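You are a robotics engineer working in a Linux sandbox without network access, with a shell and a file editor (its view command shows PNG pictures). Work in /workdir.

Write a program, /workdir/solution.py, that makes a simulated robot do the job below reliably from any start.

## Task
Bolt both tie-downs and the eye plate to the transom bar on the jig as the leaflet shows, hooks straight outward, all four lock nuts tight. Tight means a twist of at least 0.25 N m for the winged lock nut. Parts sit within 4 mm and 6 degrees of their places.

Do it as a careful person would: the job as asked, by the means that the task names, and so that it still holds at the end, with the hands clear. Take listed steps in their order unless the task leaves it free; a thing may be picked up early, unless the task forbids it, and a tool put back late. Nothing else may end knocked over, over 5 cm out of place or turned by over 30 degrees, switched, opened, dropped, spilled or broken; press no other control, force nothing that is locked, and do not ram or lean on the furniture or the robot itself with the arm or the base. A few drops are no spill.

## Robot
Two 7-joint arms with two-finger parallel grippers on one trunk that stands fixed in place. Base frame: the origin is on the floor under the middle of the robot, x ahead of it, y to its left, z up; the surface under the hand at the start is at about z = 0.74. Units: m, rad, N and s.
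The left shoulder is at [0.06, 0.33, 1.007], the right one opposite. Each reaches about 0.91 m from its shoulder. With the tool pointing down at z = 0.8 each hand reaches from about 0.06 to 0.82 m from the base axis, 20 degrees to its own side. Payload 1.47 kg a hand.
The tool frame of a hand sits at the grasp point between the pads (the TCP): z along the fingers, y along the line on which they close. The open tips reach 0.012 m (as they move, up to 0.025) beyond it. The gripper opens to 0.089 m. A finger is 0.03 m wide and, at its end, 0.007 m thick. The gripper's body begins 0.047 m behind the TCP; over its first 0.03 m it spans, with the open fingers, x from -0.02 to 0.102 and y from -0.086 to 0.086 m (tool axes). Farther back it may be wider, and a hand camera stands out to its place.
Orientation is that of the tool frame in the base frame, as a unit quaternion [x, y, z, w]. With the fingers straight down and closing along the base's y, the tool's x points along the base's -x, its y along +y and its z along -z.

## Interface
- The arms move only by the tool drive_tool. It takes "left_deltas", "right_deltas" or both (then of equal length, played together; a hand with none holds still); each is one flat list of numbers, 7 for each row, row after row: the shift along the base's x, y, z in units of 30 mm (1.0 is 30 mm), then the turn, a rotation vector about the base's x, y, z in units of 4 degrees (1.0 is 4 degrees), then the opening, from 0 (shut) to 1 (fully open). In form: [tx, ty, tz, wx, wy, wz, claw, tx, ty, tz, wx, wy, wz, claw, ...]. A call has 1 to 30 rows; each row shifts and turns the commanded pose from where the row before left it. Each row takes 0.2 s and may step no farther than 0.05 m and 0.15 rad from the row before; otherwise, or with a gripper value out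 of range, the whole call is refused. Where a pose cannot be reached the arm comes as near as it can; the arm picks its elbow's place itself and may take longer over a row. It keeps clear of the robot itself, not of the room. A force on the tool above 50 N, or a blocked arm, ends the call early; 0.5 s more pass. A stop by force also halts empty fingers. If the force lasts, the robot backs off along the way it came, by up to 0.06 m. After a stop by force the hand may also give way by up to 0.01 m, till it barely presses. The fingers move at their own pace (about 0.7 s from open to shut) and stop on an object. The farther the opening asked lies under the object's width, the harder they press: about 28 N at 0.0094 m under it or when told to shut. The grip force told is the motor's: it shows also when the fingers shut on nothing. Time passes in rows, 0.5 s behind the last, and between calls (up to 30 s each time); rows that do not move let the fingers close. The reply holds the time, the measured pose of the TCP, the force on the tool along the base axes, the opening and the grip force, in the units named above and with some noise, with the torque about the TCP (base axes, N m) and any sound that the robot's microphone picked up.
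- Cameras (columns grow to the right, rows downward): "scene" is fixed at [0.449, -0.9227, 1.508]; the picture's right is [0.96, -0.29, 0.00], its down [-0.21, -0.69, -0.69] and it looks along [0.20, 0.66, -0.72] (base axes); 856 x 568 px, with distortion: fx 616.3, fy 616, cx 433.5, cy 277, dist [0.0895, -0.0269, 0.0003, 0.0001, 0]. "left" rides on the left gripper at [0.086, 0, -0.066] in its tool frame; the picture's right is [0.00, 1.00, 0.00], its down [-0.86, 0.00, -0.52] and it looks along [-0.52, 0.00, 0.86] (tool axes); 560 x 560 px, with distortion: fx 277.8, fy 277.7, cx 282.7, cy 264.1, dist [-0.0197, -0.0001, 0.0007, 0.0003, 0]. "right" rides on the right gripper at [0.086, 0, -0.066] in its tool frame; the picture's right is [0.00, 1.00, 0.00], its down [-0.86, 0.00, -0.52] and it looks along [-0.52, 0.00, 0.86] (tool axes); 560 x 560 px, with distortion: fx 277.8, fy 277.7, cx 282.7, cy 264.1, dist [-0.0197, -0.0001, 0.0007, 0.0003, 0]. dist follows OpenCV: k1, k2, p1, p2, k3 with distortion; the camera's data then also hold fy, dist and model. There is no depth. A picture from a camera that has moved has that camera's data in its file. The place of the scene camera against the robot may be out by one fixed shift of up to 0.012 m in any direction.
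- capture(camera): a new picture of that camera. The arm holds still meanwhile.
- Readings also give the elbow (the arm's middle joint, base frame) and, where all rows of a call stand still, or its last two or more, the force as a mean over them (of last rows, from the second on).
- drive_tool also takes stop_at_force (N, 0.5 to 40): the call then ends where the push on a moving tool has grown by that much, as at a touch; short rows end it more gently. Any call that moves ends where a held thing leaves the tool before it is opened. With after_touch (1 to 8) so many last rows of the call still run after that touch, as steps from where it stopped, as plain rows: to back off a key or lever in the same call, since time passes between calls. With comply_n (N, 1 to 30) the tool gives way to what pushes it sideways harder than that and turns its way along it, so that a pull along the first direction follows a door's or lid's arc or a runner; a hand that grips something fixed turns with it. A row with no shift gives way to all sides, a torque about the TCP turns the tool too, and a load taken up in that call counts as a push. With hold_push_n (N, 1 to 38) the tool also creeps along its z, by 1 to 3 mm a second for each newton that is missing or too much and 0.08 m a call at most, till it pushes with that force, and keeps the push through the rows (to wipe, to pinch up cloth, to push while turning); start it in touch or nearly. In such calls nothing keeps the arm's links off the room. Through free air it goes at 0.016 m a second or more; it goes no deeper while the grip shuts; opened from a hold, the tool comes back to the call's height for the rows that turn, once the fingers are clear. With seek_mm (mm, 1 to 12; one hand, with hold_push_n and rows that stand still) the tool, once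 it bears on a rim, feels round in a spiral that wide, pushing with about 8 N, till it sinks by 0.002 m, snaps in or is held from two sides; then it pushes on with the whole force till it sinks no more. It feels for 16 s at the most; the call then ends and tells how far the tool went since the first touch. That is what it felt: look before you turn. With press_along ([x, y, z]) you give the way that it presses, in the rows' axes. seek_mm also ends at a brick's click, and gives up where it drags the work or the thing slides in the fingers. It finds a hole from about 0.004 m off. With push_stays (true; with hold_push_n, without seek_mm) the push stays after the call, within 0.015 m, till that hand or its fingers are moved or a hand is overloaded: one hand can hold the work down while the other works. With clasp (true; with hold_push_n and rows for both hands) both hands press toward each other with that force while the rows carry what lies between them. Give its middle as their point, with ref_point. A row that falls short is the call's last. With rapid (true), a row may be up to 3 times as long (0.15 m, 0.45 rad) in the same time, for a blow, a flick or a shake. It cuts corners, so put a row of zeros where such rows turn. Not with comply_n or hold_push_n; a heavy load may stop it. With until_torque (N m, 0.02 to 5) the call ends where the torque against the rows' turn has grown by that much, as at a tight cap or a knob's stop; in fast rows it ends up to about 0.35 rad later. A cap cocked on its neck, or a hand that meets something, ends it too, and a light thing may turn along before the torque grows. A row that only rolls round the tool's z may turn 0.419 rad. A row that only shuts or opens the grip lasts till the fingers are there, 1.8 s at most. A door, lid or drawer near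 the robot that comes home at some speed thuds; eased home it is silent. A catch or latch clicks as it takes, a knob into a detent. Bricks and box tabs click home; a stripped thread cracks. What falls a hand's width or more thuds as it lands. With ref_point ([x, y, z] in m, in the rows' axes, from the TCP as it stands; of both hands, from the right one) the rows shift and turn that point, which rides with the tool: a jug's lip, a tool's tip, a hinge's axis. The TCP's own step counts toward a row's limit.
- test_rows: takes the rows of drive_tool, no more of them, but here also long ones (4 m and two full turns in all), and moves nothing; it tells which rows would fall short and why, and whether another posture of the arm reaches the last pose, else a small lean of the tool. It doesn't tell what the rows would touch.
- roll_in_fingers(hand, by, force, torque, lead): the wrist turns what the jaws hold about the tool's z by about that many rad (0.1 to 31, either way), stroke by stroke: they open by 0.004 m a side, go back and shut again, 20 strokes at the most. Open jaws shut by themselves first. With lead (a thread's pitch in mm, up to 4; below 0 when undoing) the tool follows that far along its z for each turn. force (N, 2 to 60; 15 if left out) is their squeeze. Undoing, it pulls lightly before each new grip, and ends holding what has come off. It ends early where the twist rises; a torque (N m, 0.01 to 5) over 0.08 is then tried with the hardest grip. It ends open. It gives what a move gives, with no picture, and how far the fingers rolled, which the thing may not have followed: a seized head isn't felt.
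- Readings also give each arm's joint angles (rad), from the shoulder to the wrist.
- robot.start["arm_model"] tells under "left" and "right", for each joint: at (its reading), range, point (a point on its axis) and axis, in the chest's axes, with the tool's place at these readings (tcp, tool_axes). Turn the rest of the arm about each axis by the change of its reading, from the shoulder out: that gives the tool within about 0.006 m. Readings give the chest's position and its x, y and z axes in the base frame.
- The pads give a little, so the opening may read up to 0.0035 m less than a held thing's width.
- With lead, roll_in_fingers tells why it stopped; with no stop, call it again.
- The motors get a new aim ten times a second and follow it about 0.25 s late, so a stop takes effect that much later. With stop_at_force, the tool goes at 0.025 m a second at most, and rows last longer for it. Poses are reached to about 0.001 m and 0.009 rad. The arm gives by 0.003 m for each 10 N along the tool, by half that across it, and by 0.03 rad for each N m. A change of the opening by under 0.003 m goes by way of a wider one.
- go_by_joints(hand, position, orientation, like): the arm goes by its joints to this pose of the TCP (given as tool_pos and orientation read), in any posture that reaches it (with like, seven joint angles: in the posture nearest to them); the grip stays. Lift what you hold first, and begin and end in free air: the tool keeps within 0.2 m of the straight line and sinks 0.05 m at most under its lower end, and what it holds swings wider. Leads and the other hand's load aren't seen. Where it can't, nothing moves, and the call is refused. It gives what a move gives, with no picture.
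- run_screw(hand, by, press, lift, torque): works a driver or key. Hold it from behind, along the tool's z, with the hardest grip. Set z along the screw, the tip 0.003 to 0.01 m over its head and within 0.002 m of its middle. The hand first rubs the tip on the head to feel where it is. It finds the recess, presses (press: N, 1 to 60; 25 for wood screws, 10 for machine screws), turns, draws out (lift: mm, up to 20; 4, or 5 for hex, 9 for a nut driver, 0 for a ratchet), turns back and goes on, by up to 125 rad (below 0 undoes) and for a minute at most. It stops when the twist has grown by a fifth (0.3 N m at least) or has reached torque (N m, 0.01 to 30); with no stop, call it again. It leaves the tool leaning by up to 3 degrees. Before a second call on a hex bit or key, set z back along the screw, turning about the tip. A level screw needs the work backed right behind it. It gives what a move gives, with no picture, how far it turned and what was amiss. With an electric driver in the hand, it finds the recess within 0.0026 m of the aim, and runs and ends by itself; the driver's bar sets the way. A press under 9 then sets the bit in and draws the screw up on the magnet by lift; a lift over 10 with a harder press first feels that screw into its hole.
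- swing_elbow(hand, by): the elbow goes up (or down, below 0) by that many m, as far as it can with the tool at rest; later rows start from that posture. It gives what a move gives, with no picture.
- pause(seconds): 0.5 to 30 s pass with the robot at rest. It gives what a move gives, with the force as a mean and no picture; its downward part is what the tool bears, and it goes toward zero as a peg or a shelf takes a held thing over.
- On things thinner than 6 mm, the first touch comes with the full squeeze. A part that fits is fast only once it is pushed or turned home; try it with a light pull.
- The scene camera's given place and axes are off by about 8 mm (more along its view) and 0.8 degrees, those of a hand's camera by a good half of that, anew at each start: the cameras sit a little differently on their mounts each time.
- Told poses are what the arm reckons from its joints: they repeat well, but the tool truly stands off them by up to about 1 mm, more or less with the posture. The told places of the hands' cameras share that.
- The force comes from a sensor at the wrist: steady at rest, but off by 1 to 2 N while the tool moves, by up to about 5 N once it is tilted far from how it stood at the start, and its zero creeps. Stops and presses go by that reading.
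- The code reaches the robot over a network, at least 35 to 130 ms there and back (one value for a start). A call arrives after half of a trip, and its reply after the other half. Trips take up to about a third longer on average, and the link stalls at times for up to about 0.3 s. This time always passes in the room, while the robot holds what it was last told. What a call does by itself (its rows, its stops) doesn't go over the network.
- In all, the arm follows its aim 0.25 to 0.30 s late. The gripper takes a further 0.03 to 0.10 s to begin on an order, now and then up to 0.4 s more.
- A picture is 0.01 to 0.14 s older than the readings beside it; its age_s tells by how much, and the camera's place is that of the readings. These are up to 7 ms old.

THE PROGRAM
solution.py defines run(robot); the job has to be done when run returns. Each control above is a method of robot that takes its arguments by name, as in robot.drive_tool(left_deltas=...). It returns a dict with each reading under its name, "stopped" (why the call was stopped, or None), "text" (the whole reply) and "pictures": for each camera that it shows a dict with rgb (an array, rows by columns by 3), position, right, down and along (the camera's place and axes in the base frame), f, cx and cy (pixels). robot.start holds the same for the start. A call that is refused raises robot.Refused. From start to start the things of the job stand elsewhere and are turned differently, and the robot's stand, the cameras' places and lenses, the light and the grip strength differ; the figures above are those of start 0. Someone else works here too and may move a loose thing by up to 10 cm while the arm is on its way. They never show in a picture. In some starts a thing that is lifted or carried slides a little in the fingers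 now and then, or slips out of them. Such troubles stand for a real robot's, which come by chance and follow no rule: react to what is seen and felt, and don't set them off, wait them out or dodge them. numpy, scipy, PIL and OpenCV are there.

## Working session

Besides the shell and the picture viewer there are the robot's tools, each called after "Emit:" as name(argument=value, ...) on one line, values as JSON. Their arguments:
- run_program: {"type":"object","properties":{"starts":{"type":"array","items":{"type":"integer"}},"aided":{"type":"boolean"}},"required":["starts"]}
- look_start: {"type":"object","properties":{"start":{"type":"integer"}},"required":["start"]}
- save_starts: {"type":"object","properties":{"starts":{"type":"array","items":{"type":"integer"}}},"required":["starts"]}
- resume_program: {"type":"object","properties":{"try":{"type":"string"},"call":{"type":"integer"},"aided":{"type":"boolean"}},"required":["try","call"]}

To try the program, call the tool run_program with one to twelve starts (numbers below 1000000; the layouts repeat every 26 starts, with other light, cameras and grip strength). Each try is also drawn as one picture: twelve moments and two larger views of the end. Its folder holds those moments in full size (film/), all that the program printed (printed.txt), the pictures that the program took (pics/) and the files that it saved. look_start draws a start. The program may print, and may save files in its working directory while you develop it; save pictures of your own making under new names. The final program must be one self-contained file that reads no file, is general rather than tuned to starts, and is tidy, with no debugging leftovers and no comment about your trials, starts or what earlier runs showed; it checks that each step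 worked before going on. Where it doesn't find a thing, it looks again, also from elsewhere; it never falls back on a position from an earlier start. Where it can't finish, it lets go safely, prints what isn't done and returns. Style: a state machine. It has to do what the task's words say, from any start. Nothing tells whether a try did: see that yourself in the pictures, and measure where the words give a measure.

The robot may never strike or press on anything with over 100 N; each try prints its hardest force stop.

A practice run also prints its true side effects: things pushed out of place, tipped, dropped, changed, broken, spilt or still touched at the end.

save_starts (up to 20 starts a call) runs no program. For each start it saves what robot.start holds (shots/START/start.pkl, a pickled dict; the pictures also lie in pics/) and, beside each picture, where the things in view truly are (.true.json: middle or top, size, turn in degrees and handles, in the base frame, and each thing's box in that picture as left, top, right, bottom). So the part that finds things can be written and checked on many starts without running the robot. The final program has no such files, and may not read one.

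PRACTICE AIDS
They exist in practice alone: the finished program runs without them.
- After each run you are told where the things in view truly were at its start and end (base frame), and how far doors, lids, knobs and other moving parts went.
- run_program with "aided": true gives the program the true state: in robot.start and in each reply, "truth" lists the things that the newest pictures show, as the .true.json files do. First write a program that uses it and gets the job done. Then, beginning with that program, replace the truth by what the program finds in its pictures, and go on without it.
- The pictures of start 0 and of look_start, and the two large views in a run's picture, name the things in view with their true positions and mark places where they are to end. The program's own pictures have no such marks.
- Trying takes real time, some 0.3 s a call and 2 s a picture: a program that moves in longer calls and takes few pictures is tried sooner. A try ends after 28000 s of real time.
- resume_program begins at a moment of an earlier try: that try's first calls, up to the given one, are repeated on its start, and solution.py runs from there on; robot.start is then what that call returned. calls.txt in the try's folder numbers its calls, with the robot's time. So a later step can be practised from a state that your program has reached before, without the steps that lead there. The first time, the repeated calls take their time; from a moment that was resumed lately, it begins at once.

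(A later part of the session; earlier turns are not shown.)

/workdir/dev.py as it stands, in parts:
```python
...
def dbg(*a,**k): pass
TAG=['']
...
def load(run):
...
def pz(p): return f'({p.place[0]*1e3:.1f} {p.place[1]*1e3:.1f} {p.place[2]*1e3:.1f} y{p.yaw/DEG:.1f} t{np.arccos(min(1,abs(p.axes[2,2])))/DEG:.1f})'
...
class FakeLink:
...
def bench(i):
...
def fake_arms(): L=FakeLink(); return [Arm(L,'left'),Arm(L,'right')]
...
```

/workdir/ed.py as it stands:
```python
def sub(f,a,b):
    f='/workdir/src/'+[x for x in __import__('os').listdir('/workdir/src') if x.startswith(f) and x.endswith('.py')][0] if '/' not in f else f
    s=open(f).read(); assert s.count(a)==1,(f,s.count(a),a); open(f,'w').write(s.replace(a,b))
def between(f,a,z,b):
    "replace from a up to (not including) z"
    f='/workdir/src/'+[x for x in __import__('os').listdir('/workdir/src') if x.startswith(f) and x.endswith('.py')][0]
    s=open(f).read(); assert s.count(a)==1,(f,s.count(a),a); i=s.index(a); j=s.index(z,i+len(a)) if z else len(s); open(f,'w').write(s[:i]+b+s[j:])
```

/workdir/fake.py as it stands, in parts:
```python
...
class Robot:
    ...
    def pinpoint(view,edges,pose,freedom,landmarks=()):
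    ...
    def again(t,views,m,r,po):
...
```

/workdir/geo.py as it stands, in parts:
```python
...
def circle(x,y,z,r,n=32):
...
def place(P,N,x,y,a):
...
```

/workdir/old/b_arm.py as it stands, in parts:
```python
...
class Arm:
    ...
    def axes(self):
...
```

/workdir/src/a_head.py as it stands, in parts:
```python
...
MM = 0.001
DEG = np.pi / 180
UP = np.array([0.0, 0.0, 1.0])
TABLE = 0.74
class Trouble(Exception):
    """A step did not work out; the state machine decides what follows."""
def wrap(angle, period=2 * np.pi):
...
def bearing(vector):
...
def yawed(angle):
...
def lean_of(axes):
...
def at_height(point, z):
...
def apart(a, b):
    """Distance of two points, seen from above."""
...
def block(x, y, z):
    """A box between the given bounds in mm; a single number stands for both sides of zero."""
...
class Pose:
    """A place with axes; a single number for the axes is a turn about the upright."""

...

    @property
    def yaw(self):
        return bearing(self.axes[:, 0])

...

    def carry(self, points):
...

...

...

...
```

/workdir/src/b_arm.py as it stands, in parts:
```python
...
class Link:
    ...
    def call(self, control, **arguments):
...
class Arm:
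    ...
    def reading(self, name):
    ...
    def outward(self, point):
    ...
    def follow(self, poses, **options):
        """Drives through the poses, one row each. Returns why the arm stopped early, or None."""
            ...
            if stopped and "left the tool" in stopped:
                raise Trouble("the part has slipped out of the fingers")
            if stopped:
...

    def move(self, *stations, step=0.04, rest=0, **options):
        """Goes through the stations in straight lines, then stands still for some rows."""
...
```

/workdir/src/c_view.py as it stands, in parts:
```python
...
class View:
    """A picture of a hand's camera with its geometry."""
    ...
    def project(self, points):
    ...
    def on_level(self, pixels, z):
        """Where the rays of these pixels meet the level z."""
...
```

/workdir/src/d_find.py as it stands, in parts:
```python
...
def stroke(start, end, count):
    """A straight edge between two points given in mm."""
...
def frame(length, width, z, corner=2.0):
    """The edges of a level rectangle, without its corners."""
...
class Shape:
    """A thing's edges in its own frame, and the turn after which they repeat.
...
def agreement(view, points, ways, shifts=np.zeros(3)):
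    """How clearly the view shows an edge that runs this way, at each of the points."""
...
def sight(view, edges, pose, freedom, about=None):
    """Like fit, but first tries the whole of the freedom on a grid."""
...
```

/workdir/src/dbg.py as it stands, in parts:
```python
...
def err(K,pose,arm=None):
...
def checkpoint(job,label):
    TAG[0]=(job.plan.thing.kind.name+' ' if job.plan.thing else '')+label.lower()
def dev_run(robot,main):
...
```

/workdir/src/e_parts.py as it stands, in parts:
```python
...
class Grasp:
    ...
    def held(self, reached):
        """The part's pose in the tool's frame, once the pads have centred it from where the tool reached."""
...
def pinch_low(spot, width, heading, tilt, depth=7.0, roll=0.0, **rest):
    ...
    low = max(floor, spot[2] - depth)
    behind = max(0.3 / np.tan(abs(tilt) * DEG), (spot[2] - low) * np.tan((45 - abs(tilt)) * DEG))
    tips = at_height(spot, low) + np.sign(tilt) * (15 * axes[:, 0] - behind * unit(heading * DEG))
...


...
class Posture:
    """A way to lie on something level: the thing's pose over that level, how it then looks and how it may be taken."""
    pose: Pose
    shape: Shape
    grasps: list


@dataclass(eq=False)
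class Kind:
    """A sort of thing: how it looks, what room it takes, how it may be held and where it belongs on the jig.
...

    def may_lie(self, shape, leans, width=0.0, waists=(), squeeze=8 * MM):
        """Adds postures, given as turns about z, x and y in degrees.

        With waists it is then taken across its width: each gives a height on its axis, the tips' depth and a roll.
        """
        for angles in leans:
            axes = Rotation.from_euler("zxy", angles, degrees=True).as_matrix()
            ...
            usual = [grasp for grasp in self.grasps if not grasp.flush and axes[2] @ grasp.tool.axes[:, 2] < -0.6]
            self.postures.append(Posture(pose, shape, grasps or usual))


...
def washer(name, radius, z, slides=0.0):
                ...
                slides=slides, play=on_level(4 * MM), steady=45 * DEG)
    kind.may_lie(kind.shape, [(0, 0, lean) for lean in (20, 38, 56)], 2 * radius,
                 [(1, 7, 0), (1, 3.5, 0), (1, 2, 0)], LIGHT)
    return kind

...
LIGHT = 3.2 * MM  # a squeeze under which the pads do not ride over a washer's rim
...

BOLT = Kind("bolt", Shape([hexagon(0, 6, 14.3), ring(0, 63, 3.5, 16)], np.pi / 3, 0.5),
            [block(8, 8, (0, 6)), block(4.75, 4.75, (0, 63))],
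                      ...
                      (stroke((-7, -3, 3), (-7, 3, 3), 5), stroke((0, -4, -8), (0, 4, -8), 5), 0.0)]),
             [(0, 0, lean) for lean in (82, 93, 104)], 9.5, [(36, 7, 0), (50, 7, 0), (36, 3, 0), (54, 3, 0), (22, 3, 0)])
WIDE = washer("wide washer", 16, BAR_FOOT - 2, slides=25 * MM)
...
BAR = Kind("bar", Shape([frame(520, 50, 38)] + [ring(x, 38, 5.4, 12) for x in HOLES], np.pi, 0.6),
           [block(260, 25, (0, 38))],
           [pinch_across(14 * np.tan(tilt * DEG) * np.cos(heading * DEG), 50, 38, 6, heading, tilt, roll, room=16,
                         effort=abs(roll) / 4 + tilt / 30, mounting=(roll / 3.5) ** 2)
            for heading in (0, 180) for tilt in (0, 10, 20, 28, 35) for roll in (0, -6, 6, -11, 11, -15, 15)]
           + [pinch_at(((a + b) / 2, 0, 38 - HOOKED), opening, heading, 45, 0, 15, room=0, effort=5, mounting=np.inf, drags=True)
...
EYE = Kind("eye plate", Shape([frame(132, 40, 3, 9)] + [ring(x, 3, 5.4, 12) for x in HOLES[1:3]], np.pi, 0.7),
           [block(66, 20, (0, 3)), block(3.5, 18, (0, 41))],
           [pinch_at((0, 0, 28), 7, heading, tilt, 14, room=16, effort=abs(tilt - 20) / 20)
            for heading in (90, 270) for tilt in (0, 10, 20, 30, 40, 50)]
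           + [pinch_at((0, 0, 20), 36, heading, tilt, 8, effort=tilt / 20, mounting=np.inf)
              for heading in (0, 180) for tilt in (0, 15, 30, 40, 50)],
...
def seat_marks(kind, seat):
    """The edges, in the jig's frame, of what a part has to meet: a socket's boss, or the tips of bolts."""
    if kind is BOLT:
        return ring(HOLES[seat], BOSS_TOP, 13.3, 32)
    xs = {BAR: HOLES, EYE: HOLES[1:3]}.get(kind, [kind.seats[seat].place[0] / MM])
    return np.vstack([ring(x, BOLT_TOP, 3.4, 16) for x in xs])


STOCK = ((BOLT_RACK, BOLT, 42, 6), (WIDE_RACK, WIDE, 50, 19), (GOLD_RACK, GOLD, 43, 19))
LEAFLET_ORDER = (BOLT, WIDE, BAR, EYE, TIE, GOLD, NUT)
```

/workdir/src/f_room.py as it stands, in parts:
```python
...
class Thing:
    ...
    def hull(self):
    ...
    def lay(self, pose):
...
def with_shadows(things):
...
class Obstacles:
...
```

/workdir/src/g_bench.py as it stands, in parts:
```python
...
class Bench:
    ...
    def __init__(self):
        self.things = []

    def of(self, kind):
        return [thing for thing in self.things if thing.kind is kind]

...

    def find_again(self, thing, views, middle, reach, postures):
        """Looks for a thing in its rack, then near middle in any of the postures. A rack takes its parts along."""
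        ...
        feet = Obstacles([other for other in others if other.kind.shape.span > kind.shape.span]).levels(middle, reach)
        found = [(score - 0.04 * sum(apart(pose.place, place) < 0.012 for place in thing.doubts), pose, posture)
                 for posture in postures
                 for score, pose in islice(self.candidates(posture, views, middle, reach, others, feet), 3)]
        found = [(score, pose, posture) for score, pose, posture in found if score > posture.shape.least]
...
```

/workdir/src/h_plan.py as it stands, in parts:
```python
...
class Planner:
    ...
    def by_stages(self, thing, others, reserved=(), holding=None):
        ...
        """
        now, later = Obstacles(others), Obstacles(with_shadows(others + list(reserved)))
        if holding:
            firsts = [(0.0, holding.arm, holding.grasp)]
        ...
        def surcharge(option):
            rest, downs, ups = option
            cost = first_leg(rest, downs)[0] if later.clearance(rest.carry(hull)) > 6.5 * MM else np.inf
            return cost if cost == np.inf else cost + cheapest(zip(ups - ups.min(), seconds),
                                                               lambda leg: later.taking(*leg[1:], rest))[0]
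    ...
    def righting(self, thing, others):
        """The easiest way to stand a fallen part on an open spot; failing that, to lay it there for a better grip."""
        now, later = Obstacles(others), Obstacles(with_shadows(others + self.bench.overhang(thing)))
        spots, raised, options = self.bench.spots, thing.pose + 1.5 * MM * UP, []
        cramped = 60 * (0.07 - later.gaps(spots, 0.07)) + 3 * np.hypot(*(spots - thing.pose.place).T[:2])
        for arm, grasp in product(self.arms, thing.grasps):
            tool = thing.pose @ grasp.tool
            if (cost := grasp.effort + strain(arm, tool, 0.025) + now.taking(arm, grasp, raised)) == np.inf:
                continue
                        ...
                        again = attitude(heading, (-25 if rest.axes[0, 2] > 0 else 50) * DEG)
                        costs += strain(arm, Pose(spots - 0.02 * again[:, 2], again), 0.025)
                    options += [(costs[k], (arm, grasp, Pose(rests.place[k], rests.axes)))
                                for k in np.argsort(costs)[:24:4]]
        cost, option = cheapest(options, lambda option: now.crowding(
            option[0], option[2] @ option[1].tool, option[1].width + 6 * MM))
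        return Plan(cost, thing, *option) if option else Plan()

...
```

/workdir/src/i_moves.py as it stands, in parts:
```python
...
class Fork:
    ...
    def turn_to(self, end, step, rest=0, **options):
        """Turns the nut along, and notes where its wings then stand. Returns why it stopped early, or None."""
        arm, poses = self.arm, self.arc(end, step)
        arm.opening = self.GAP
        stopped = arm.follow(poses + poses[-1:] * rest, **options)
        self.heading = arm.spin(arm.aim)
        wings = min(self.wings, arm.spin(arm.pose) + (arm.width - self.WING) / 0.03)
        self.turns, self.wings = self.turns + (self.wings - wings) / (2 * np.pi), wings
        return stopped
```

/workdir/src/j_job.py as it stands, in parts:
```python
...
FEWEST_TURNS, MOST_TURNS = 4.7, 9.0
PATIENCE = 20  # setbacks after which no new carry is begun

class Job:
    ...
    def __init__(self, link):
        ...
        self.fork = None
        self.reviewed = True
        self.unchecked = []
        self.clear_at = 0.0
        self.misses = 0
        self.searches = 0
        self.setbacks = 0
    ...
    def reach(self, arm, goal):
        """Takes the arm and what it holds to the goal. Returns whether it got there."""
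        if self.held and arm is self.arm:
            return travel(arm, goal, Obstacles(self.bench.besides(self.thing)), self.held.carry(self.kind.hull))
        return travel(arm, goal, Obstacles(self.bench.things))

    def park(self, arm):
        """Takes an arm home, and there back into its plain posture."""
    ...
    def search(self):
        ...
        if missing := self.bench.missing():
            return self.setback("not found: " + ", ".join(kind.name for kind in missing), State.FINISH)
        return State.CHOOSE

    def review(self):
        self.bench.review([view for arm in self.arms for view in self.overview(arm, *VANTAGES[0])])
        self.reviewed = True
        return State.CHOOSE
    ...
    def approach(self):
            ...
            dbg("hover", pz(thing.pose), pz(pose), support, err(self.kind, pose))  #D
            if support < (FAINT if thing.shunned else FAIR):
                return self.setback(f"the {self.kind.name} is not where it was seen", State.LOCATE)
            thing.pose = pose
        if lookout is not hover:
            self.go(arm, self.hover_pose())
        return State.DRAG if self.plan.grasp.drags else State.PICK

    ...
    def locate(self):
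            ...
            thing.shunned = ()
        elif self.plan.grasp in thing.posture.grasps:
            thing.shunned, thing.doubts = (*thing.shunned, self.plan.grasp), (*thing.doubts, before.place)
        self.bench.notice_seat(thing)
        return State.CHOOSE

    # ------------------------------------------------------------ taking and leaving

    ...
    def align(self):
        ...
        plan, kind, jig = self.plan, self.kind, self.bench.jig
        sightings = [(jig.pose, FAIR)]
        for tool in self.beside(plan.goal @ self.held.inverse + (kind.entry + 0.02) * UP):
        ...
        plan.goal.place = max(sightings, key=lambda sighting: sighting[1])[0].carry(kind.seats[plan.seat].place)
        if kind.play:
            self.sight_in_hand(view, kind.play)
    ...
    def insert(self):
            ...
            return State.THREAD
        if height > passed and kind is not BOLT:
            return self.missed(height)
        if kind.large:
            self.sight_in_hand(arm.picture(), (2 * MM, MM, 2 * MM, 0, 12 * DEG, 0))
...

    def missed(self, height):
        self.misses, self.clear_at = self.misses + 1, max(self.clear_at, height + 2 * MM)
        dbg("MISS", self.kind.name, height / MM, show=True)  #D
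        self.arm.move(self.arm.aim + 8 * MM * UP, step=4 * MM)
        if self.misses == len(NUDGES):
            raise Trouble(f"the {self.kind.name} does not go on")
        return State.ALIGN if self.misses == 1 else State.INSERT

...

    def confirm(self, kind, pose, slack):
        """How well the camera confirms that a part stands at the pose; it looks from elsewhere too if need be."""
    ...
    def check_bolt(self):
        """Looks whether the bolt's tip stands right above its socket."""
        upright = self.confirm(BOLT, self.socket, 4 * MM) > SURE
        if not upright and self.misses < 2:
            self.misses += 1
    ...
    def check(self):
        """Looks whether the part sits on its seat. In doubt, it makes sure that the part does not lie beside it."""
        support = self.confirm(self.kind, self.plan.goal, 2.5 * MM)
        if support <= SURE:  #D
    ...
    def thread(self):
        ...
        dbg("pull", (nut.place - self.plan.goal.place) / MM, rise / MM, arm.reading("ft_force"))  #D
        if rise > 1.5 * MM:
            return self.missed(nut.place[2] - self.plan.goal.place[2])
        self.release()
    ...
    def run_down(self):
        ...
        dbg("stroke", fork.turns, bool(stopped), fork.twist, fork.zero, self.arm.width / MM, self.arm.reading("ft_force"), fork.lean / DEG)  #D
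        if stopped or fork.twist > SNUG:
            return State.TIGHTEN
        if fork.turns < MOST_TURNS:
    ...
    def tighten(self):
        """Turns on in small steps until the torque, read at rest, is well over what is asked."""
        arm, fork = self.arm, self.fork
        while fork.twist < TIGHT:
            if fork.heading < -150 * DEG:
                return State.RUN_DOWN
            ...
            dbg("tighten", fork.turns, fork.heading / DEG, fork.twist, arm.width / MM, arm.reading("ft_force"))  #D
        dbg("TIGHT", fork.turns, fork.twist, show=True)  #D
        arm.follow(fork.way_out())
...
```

```bash
cd /workdir; cp -r src old/v5; export OMP_NUM_THREADS=1; cat src/a_head.py | sed -n 1,45p; cat > e1.py <<'E'
from ed import *
# --- fork: lost touch is no slip
sub('b_','''                raise Trouble("the part has slipped out of the fingers")''','''                raise Slip("the part has slipped out of the fingers")''')
sub('i_','''        """Turns the nut along, and notes where its wings then stand. Returns why it stopped early, or None."""
        arm, poses = self.arm, self.arc(end, step)
        arm.opening = self.GAP
        stopped = arm.follow(poses + poses[-1:] * rest, **options)
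''','''        """Turns the nut along, and notes where its wings then stand. Returns why it stopped early, or None.

        That a wing leaves one of the loose fingers ends the turn too, but means nothing.
        """
        arm, poses, stopped = self.arm, self.arc(end, step), None
        arm.opening = self.GAP
        with suppress(Slip):
            stopped = arm.follow(poses + poses[-1:] * rest, **options)
''')
sub('j_','''        if stopped or fork.twist > SNUG:
''','''        if stopped or fork.heading > fork.LAST + 0.2 or fork.twist > SNUG:
''')
between('j_','''        while fork.twist < TIGHT:''','''        dbg("TIGHT"''','''        for _ in range(60):
            if fork.twist >= TIGHT:
                break
            if fork.heading < -150 * DEG:
                return State.RUN_DOWN
            if stopped := fork.turn_to(fork.heading - 0.1, 0.06, rest=2):
                raise Trouble(f"the fingers were stopped on the nut: {stopped}")
            dbg("tighten", fork.turns, fork.heading / DEG, fork.twist, arm.width / MM, arm.reading("ft_force"))  #D
        else:
            raise Trouble("the nut's torque does not build up")
''')
sub('j_','''        arm, fork = self.arm, self.fork
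        for _ in range(60):''','''        arm, fork = self.arm, self.fork
        fork.turn_to(fork.heading, 0.06, rest=2)
        for _ in range(60):''') if 0 else None
# --- approach / locate
sub('j_','''            if support < (FAINT if thing.shunned else FAIR):
                return self.setback(f"the {self.kind.name} is not where it was seen", State.LOCATE)
            thing.pose = pose
        if lookout is not hover:
            self.go(arm, self.hover_pose())
''','''            if support < FAIR and thing is not self.just_found:
                return self.setback(f"the {self.kind.name} is not where it was seen", State.LOCATE)
            thing.pose = pose if support > FAIR else thing.pose
        if lookout is not hover:
            self.go(arm, self.hover_pose())
        self.just_found, self.tried = None, True
''')
sub('j_','''        elif self.plan.grasp in thing.posture.grasps:''','''        elif self.tried and self.plan.grasp in thing.posture.grasps:''')
sub('j_','''        self.bench.notice_seat(thing)
        return State.CHOOSE
''','''        self.bench.notice_seat(thing)
        self.just_found = thing
        return State.CHOOSE
''')
sub('j_','''        self.misses = 0
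        if kind is BAR and''','''        self.misses, self.tried = 0, False
        if kind is BAR and''')
sub('j_','''        self.reviewed = True
        self.unchecked''','''        self.just_found = None
        self.tried = False
        self.reviewed = True
        self.unchecked''')
sub('j_','PATIENCE = 20','PATIENCE = 16')
# --- align
between('j_','''        sightings = [(jig.pose, FAIR)]''','''        if kind.play:''','''        marks, best, base = seat_marks(kind, plan.seat), FAIR, jig.pose
        enough, distrust = (0.5, 0.0) if kind in (BOLT, BAR, EYE) else (0.75, 0.08 / MM)
        for tool in self.beside(plan.goal @ self.held.inverse + (kind.entry + 0.02) * UP):
            view = self.look(self.arm, tool)
            seen, support = self.bench.pinpoint(view, marks, jig.pose, on_level(4.5 * MM), self.bench.mounted)
            dbg("seat", (seen.place - jig.pose.place) / MM, support)  #D
            if (trust := support - distrust * apart(seen.place, jig.pose.place)) > best:
                best, base = trust, seen
            if best > enough:
                break
        plan.goal.place = base.carry(kind.seats[plan.seat].place)
''')
# --- bolt insertion
sub('j_','''        if height > passed and kind is not BOLT:
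            return self.missed(height)
''','''        if kind is BOLT:
            height = self.wriggle(seated)
        if height > passed and (kind is not BOLT or abs(height - kind.entry) < 2 * MM):
            return self.missed(height)
''')
sub('j_','''    def missed(self, height):
''','''    def wriggle(self, seated):
        """Turns a bolt that has stopped short to and fro, till its head drops into the socket. Returns its height."""
        arm = self.arm
        for angle in np.array([0, 9, -9, 18, -18, 30]) * DEG:
            if (height := arm.pose.place[2] - seated.place[2]) < 2.5 * MM:
                break
            arm.move(Pose((arm.aim @ self.held).place, yawed(angle) @ self.plan.goal.axes) @ self.held.inverse)
            arm.move(arm.aim - (height + 2 * MM) * UP, step=MM, stop_at_force=3)
            dbg("WRIGGLE", angle / DEG, height / MM, (arm.pose.place[2] - seated.place[2]) / MM, show=True)  #D
        return arm.pose.place[2] - seated.place[2]

    def missed(self, height):
''')
sub('j_','''        if self.misses == len(NUDGES):
            raise''','''        if self.misses == len(NUDGES):
            self.setbacks += len(NUDGES)
            raise''')
# --- checks
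between('j_','''    def confirm(self''','''    @property
    def socket''','''    def glances(self, point, from_here=False):
        """Pictures of the point, one after another from different sides."""
        arm = self.arm
        tools = [gaze(arm, point, arm.outward(point) + swing * DEG, 0.175, tilt * DEG)
                 for swing, tilt in ((0, 10), (50, 20), (-50, 0))]
        return (self.look(arm, tool) for tool in [arm.aim] * from_here + tools)

    def confirm(self):
        """How well the camera confirms that the part stands on its seat."""
        kind, best = self.kind, 0.0
        pose, edges = self.bench.seat_pose(kind, self.plan.seat), kind.shape.top
        for view in self.glances(pose.carry(edges[:, :3].mean(0)), kind.large):
            seen, support = self.bench.pinpoint(view, edges, pose, on_level(4 * MM, 3 * DEG * kind.large))
            dbg("check", kind.name, (seen.place - pose.place) / MM, wrap(seen.yaw - pose.yaw) / DEG, support, err(kind, pose))  #D
            if apart(seen.place, pose.place) < 3.5 * MM and (best := max(best, support)) > SURE:
                break
        return best

''')
sub('j_','''        """Looks whether the bolt's tip stands right above its socket."""
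        upright = self.confirm(BOLT, self.socket, 4 * MM) > SURE
''','''        """Looks whether the bolt stands upright in its socket."""
        upright = any(shows_bolt(view, self.socket) for view in self.glances(self.socket.carry(BOLT.shape.top[0, :3])))
''')
sub('j_','self.confirm(self.kind, self.plan.goal, 2.5 * MM)','self.confirm()')
sub('e_','''STOCK = (''','''def shows_bolt(view, socket):
    """Whether the view shows the tip and both flanks of a bolt that stands upright in the socket."""
    edges = np.vstack([BOLT.shape.top] + [stroke((0, y, 25), (0, y, 60), 8) for y in (-4.75, 4.75)])
    seen, _ = sight(view, edges, Pose(socket.place, bearing(view.place - socket.place)), on_level(4.5 * MM))
    clarity = agreement(view, seen.carry(edges[:, :3]), edges[:, 3:] @ seen.axes.T).mean()
    dbg("check bolt", (seen.place - socket.place) / MM, clarity, err(BOLT, socket))  #D
    return clarity > 0.33 and apart(seen.place, socket.place) < 4 * MM


STOCK = (''')
# --- no bolt under the nut
sub('j_','''        if rise > 1.5 * MM:
''','''        if rise > 1.5 * MM and self.misses and nut.place[2] < self.plan.goal.place[2] + 2 * MM:
            self.setbacks += len(NUDGES)
            raise Trouble("no thread takes the nut")
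        if rise > 1.5 * MM:
''') if 0 else None
# --- low grasps, props
sub('e_','behind = max(0.3 / np.tan','behind = max(0.65 / np.tan')
sub('e_','''    shape: Shape
    grasps: list

''','''    shape: Shape
    grasps: list
    propped: bool = False

''')
sub('e_','''waists=(), squeeze=8 * MM):
        """Adds postures, given as turns about z, x and y in degrees.
''','''waists=(), squeeze=8 * MM, propped=()):
        """Adds postures, given as turns about z, x and y in degrees; the propped ones need something to lean on.
''')
sub('e_','for angles in leans:','for angles in [*leans, *propped]:')
sub('e_','Posture(pose, shape, grasps or usual))','Posture(pose, shape, grasps or usual, angles in propped))')
sub('e_','''    kind.may_lie(kind.shape, [(0, 0, lean) for lean in (20, 38, 56)], 2 * radius,
                 [(1, 7, 0), (1, 3.5, 0), (1, 2, 0)], LIGHT)''','''    kind.may_lie(kind.shape, [], 2 * radius, [(1, 7, 0), (1, 3.5, 0), (1, 2, 0)], LIGHT,
                 [(0, 0, lean) for lean in (20, 38, 56)])''')
sub('e_','''             [(0, 0, lean) for lean in (82, 93, 104)], 9.5, [(36, 7, 0), (50, 7, 0), (36, 3, 0), (54, 3, 0), (22, 3, 0)])''','''             [(0, 0, 93)], 9.5, [(36, 7, 0), (50, 7, 0), (36, 3, 0), (54, 3, 0), (22, 3, 0)],
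             propped=[(0, 0, 82), (0, 0, 104)])''')
sub('g_','''        found = [(score - 0.04 * sum(apart(pose.place, place) < 0.012 for place in thing.doubts), pose, posture)
                 for posture in postures
''','''        props = Obstacles(others)
        found = [(score - 0.04 * sum(apart(pose.place, place) < 0.012 for place in thing.doubts)
                  - 0.15 * (posture.propped and props.clearance(pose.carry(kind.hull)) > 4 * MM), pose, posture)
                 for posture in postures
''')
# --- second go
sub('h_','''        spots, raised, options = self.bench.spots, thing.pose + 1.5 * MM * UP, []
''','''        spots, raised, options = self.bench.spots, thing.pose + 1.5 * MM * UP, []
        lying = min(thing.kind.postures, key=lambda posture: abs(lean_of(posture.pose.axes) - 92 * DEG))
        uprighting = [grasp for grasp in lying.grasps
                      if any(cost < SECOND_GO for cost, _ in rests_in(Thing(thing.kind, lying.pose), grasp))]
''')
sub('h_','''                        costs += strain(arm, Pose(spots - 0.02 * again[:, 2], again), 0.025)
''','''                        costs += cramped + strain(arm, Pose(spots - 0.02 * again[:, 2], again), 0.025)
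''')
sub('h_','''        cost, option = cheapest(options, lambda option: now.crowding(
            option[0], option[2] @ option[1].tool, option[1].width + 6 * MM))
        return''','''
        def second_go(rest):
            level = Pose(at_height(rest.carry(thing.kind.hull.mean(0)), TABLE),
                         bearing(rest.axes[:, 2]) - bearing(lying.pose.axes[:, 2]))
            pose = level @ lying.pose + 1.5 * MM * UP
            return cheapest([(grasp.effort + strain(arm, pose @ grasp.tool, 0.025), (arm, grasp))
                             for arm, grasp in product(self.arms, uprighting)], lambda leg: now.taking(*leg, pose), 12)[0]

        def surcharge(option):
            arm, grasp, rest = option
            cost = now.crowding(arm, rest @ grasp.tool, grasp.width + 6 * MM)
            if cost < np.inf and lean_of(rest.axes) > thing.kind.steady:
                cost += np.clip(second_go(rest) - 4, 0, 30)
            return cost

        cost, option = cheapest(options, surcharge)
        return''')
# --- leaflet
sub('e_','''BOLT = Kind("bolt"''','''LEAFLET_WIDTH = 420
LEAFLET = Kind("leaflet", Shape([frame(2, LEAFLET_WIDTH, 0)], 0, 1),
               [block((0.55 * z - 10, 0.55 * z + 30), LEAFLET_WIDTH / 2 + 15, (z, z + 30)) for z in range(0, 270, 30)])

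BOLT = Kind("bolt"''')
sub('g_','''        self.things = []

''','''        self.things = []
        self.leaflet = []

''')
sub('g_','''    def find_again(''','''    def find_leaflet(self, picture):
        """Finds the foot of the bright sheet behind the things in a picture of the scene. Returns whether it has."""
        view = View(picture, np.zeros(6), Pose((0, 0, 0)), 0.0)
        light, patch = view.rgb.min(2), np.zeros(view.rgb.shape[:2], np.uint8)
        cv2.circle(patch, view.project(BENCH_MIDDLE + [0.33, 0, 0.12]).astype(int).tolist(), 17, 1, -1)
        if not patch.any():
            return False
        bright = (light > 0.75 * np.percentile(light[patch > 0], 70)).astype(np.uint8)
        bright = cv2.morphologyEx(bright, cv2.MORPH_CLOSE, np.ones((5, 5), np.uint8))
        _, labels = cv2.connectedComponents(cv2.morphologyEx(bright, cv2.MORPH_OPEN, np.ones((3, 3), np.uint8)))
        sheet = cv2.findNonZero((labels == np.bincount(labels[patch > 0]).argmax()).astype(np.uint8))
        corners = view.on_level(cv2.approxPolyDP(cv2.convexHull(sheet), 12, True), TABLE)
        right, left = sorted(sorted(corners, key=lambda corner: corner[0])[:2], key=lambda corner: corner[1])
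        if abs(apart(left, right) - LEAFLET_WIDTH * MM) > 0.04 or left[1] - right[1] < 0.35:
            return False
        self.leaflet = [Thing(LEAFLET, Pose((left + right) / 2, bearing(left - right) - np.pi / 2))]
        return True

    def fence_off(self):
        """Keeps loads from all the room behind the things, where the leaflet may stand."""
        far = max(thing.hull[:, 0].max() for thing in self.things if abs(thing.pose.place[1] - BENCH_MIDDLE[1]) < 0.25)
        self.leaflet = [Thing(LEAFLET, Pose((far + 0.03, BENCH_MIDDLE[1] + y, TABLE))) for y in (-0.13, 0.1)]

    def find_again(''')
sub('j_','''            return self.setback("not found: " + ", ".join(kind.name for kind in missing), State.FINISH)
''','''            return self.setback("not found: " + ", ".join(kind.name for kind in missing), State.FINISH)
        if not (self.bench.find_leaflet(self.link.robot.start["pictures"]["scene"])
                or self.bench.find_leaflet(self.link.call("capture", camera="scene")["pictures"]["scene"])):
            self.bench.fence_off()
        dbg("leaflet", [pz(thing.pose) for thing in self.bench.leaflet])  #D
''')
sub('j_','''        if self.held and arm is self.arm:
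            return travel(arm, goal, Obstacles(self.bench.besides(self.thing)), self.held.carry(self.kind.hull))
        return travel(arm, goal, Obstacles(self.bench.things))
''','''        if self.held and arm is self.arm:
            obstacles = Obstacles(self.bench.besides(self.thing) + self.bench.leaflet)
            return travel(arm, goal, obstacles, self.held.carry(self.kind.hull))
        return travel(arm, goal, Obstacles(self.bench.things))
''')
sub('h_','''        now, later = Obstacles(others), Obstacles(with_shadows(others + list(reserved)))
''','''        now, behind = Obstacles(others), Obstacles(self.bench.leaflet)
        later = Obstacles(with_shadows(others + list(reserved)) + self.bench.leaflet)
''')
sub('h_','''            cost = first_leg(rest, downs)[0] if later.clearance(rest.carry(hull)) > 6.5 * MM else np.inf
''','''            if later.clearance(rest.carry(hull)) < 6.5 * MM or any(
                    behind.clearance(pose.carry(hull) + 0.15 * UP) < 0.01 for pose in slide_path(thing.pose, rest, 5)):
                return np.inf
            cost = first_leg(rest, downs)[0]
''')
sub('h_','''Obstacles(with_shadows(others + self.bench.overhang(thing)))''','''Obstacles(with_shadows(others + self.bench.overhang(thing)) + self.bench.leaflet)''')
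sub('dbg','''    TAG[0]=(job''','''    if time.time()-T0>4700: raise RuntimeError('wall clock')
    TAG[0]=(job''')
E
python3 e1.py; sed -n 43,48p dev.py; grep -n "^class Trouble" -A3 src/a_head.py
```

```text
"""Bolts two tie-downs and an eye plate to a transom bar, as the leaflet shows."""
from dataclasses import dataclass, replace
from enum import Enum, auto
from functools import cache, cached_property, partial
from itertools import combinations, islice, product

import cv2
import numpy as np
from scipy.fft import fft2, ifft2, next_fast_len
from scipy.ndimage import maximum_filter
from scipy.optimize import least_squares
from scipy.spatial.distance import cdist
from scipy.spatial.transform import Rotation

MM = 0.001
DEG = np.pi / 180
UP = np.array([0.0, 0.0, 1.0])
TABLE = 0.74


class Trouble(Exception):
    """A step did not work out; the state machine decides what follows."""


def wrap(angle, period=2 * np.pi):
    return (angle + period / 2) % period - period / 2


def unit(angle):
    return np.array([np.cos(angle), np.sin(angle), 0.0])


def bearing(vector):
    return np.arctan2(vector[..., 1], vector[..., 0])


def turn(rotvec):
    return cv2.Rodrigues(np.asarray(rotvec, float))[0]


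def rotvec(matrix):
    return Rotation.from_matrix(matrix).as_rotvec()


def yawed(angle):
    def __init__(s,i=0): s.now=pickle.load(open(f'/workdir/shots/{i}/start.pkl','rb'))
def bench(i):
    B=Bench(); K={k.name:k for k in EXPECTED}
    for n,p,y in pickle.load(open('/workdir/benches.pkl','rb'))[i]: B.add(Thing(K[n],Pose(p,y)))
    return B
def fake_arms(): L=FakeLink(); return [Arm(L,'left'),Arm(L,'right')]
21:class Trouble(Exception):
22-    """A step did not work out; the state machine decides what follows."""
23-
24-
```

```bash
cd /workdir; export OMP_NUM_THREADS=1; cat > e1.py <<'E'
from ed import *
sub('a_','from dataclasses','from contextlib import suppress\nfrom dataclasses')
sub('a_','''def wrap(''','''class Slip(Trouble):
    """What was between the fingers has left them."""


def wrap(''')
between('j_','''        for _ in range(60):''','''        else:
            raise Trouble("the nut's''','''        for _ in range(60):
            if fork.heading < -150 * DEG:
                return State.RUN_DOWN
            if stopped := fork.turn_to(fork.heading - (0.1 if fork.twist < TIGHT else 0.02), 0.06, rest=2):
                raise Trouble(f"the fingers were stopped on the nut: {stopped}")
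            dbg("tighten", fork.turns, fork.heading / DEG, fork.twist, arm.width / MM, arm.reading("ft_force"))  #D
            if fork.twist >= TIGHT:
                break
''')
s=open('dev.py').read()
s=s.replace("B.add(Thing(K[n],Pose(p,y)))\n","B.add(Thing(K[n],Pose(p,y)))\n    assert B.find_leaflet(FakeLink(i).now['pictures']['scene']),i\n")
open('dev.py','w').write(s)
E
python3 e1.py; cat > t.py <<'E'
from dev import *
for f in sorted(glob.glob('shots/*/start.pkl'),key=lambda f:int(f.split('/')[1])):
    B=Bench(); ok=B.find_leaflet(pickle.load(open(f,'rb'))['pictures']['scene']); print(f.split('/')[1],pz(B.leaflet[0].pose)[1:-12] if ok else 'NO',end=' | ')
print()
B=bench(24); B.spots; P=Planner(fake_arms(),B)
B.of(BAR)[0].lay(Pose((.783,-.408,TABLE),0)); B.of(EYE)[0].lay(Pose((.695,-.568,TABLE),21*DEG))
b=B.waiting(BOLT); b[0].seat=0; b[0].pose=B.seat_pose(BOLT,0)
t=b[1]; t.rack=None; t.posture=BOLT.postures[1]; t.pose=Pose((.629,-.311,TABLE),-43.6*DEG)@t.posture.pose
for k in range(3):
    t0=time.time(); p=P.next_step(BOLT); print(p.cost,p.arm.side,pz(p.goal),lean_of(p.goal.axes)/DEG,time.time()-t0)
    if lean_of(p.goal.axes)<.5: break
    t.pose=Pose(at_height(p.goal.carry(BOLT.hull.mean(0)),TABLE),bearing(p.goal.axes[:,2]))@t.posture.pose
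E
(timeout 420 python3 t2.py BOLT WIDE BAR 21 24 0 14 3 15 13 22 5 7 19 4 > p.out 2>&1 &) ; timeout 400 python3 t.py; sleep 100; cat p.out
```

```text
0 948.6 -105.5 740. | 1 965.8 -32.6 740.0 | 2 959.8 -86.4 740. | 3 935.9 -137.0 740. | 4 988.7 -32.0 740. | 5 899.6 -90.3 740.0 | 6 956.8 -53.5 740. | 7 911.0 -90.9 740. | 8 920.8 -144.6 740.0  | 9 962.2 -22.8 740.0 | 10 920.9 -58.0 740. | 11 971.3 -19.6 740.0 | 12 957.9 -34.8 740. | 13 954.8 -23.7 740. | 14 968.4 11.2 740.0 | 15 973.8 -190.5 740. | 16 928.1 -39.9 740.0  | 17 955.6 -182.3 740. | 18 984.4 -92.1 740. | 19 942.8 4.8 740. | 20 956.2 25.0 740. | 21 985.4 -84.7 740.0 | 22 951.1 -136.6 740.0 | 23 941.2 -12.9 740.0 | 24 1003.0 -168.6 740. | 25 928.9 8.7 740.0 | 
19.084727306499236 right (630.2 -346.9 748.0 y48.7 t88.0) 88.0 4.863530874252319
3.9848824645692646 right (854.0 -266.8 740.4 y-46.6 t3.0) 2.9999999999999227 3.5879085063934326
21 | bol [win]r0:2>l20:0 l20:0 r20:0 r20:0 | wid l20:0 r20:0 l20:0 r30:1 | bar r35/15:37 36s
24 | bol [eye]r20:1>[bar]rD45:29>[tie]r20/15:9>[bar]r10/15:10>r20:0 r20:0 r20:0 r20:0 | wid r20:0 r20:0 r20:0 r20:0 | bar r10:1 56s
 0 | bol [win]r20:3>[bar]r28/15:11>l20:0 l20:0 r20:0 r20:0 | wid r20:0 r20:0 l20:1 l20:1 | bar r20:2 36s
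 3 | bol [eye]r20:2>[bar]rD45:27>[bar]r20/15:8>l20:0 r20:0 r20:0 r20:0 | wid r20:0 l20:1 r30:1 l30:1 | bar r20:1 33s
14 | bol [tie]r0:5>[tie]l10:2>[win]r0:3>[bar]r35/15:11>r20:0 l20:0 l20:0 r20:0 | wid l20:0 l20:1 l20:1 r30:2 | bar r10:1 52s
```

```bash
cd /workdir; cat p.out; ps aux | grep t2 | head; wc -l src/*.py; cat t2.py
```

```text
21 | bol [win]r0:2>l20:0 l20:0 r20:0 r20:0 | wid l20:0 r20:0 l20:0 r30:1 | bar r35/15:37 36s
24 | bol [eye]r20:1>[bar]rD45:29>[tie]r20/15:9>[bar]r10/15:10>r20:0 r20:0 r20:0 r20:0 | wid r20:0 r20:0 r20:0 r20:0 | bar r10:1 56s
 0 | bol [win]r20:3>[bar]r28/15:11>l20:0 l20:0 r20:0 r20:0 | wid r20:0 r20:0 l20:1 l20:1 | bar r20:2 36s
 3 | bol [eye]r20:2>[bar]rD45:27>[bar]r20/15:8>l20:0 r20:0 r20:0 r20:0 | wid r20:0 l20:1 r30:1 l30:1 | bar r20:1 33s
14 | bol [tie]r0:5>[tie]l10:2>[win]r0:3>[bar]r35/15:11>r20:0 l20:0 l20:0 r20:0 | wid l20:0 l20:1 l20:1 r30:2 | bar r10:1 52s
13 | bol [bar]rD45:41>[tie]r20:11>[bar]r20/15:10>r20:0 r20:0 r20:0 l20:0 | wid l20:0 l20:1 r30:1 l40:2 | bar r28:2 29s
agent    11523  0.0  0.0   7696  3256 ?        S    12:27   0:00 timeout 420 python3 t2.py BOLT WIDE BAR 21 24 0 14 3 15 13 22 5 7 19 4
agent    11554  0.0  0.0   4320  2668 ?        S    12:29   0:00 grep t2
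   106 src/a_head.py
   199 src/b_arm.py
   173 src/c_view.py
   190 src/d_find.py
    51 src/dbg.py
   261 src/e_parts.py
   128 src/f_room.py
   186 src/g_bench.py
   233 src/h_plan.py
   151 src/i_moves.py
   582 src/j_job.py
  2260 total
from dev import *
import multiprocessing as mp
KS=[globals()[k] for k in sys.argv[1:] if not k.isdigit()]; I=[int(k) for k in sys.argv[1:] if k.isdigit()] or range(26)
def d(p): return f'{p.arm.side[0]}{"D" if p.grasp.drags else "W" if abs(p.grasp.width-.042)<1e-4 else ""}{np.arccos(min(1,-p.grasp.lifted.tool.axes[2,2]))/DEG:.0f}'+(f'/{np.arcsin(abs(p.grasp.tool.axes[2,1]))/DEG:.0f}' if p.grasp.flush else '')+f':{p.cost:.0f}'
def job(i):
    B=bench(i); P=Planner(fake_arms(),B); s=f'{i:2d}'; t0=time.time(); B.spots
    for K in LEAFLET_ORDER:
        if K in KS: s+=' | '+K.name[:3]
        while B.waiting(K):
            t=B.waiting(K)[0]
            if len(s)>400: return s+' LOOP'
            if K in KS:
                p=P.next_step(K)
                if p.thing is None: s+=' --'; cv2.imwrite(f'view/c{i}.png',chart(B,B.waiting(K),str(i)))
                else:
                    t=p.thing; s+=' '+('' if t.kind is K else '['+t.kind.name[:3]+']')+d(p)
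                    if p.seat is None: t.lay(p.goal); t.rack=None; s+='>'; continue
            t.seat=B.seat_for(t); t.pose=B.seat_pose(K,t.seat)
    return s.replace('> ','>')+f' {time.time()-t0:.0f}s'
with mp.Pool(2) as p:
    for s in p.imap_unordered(job,I,1): print(s,flush=True)
```

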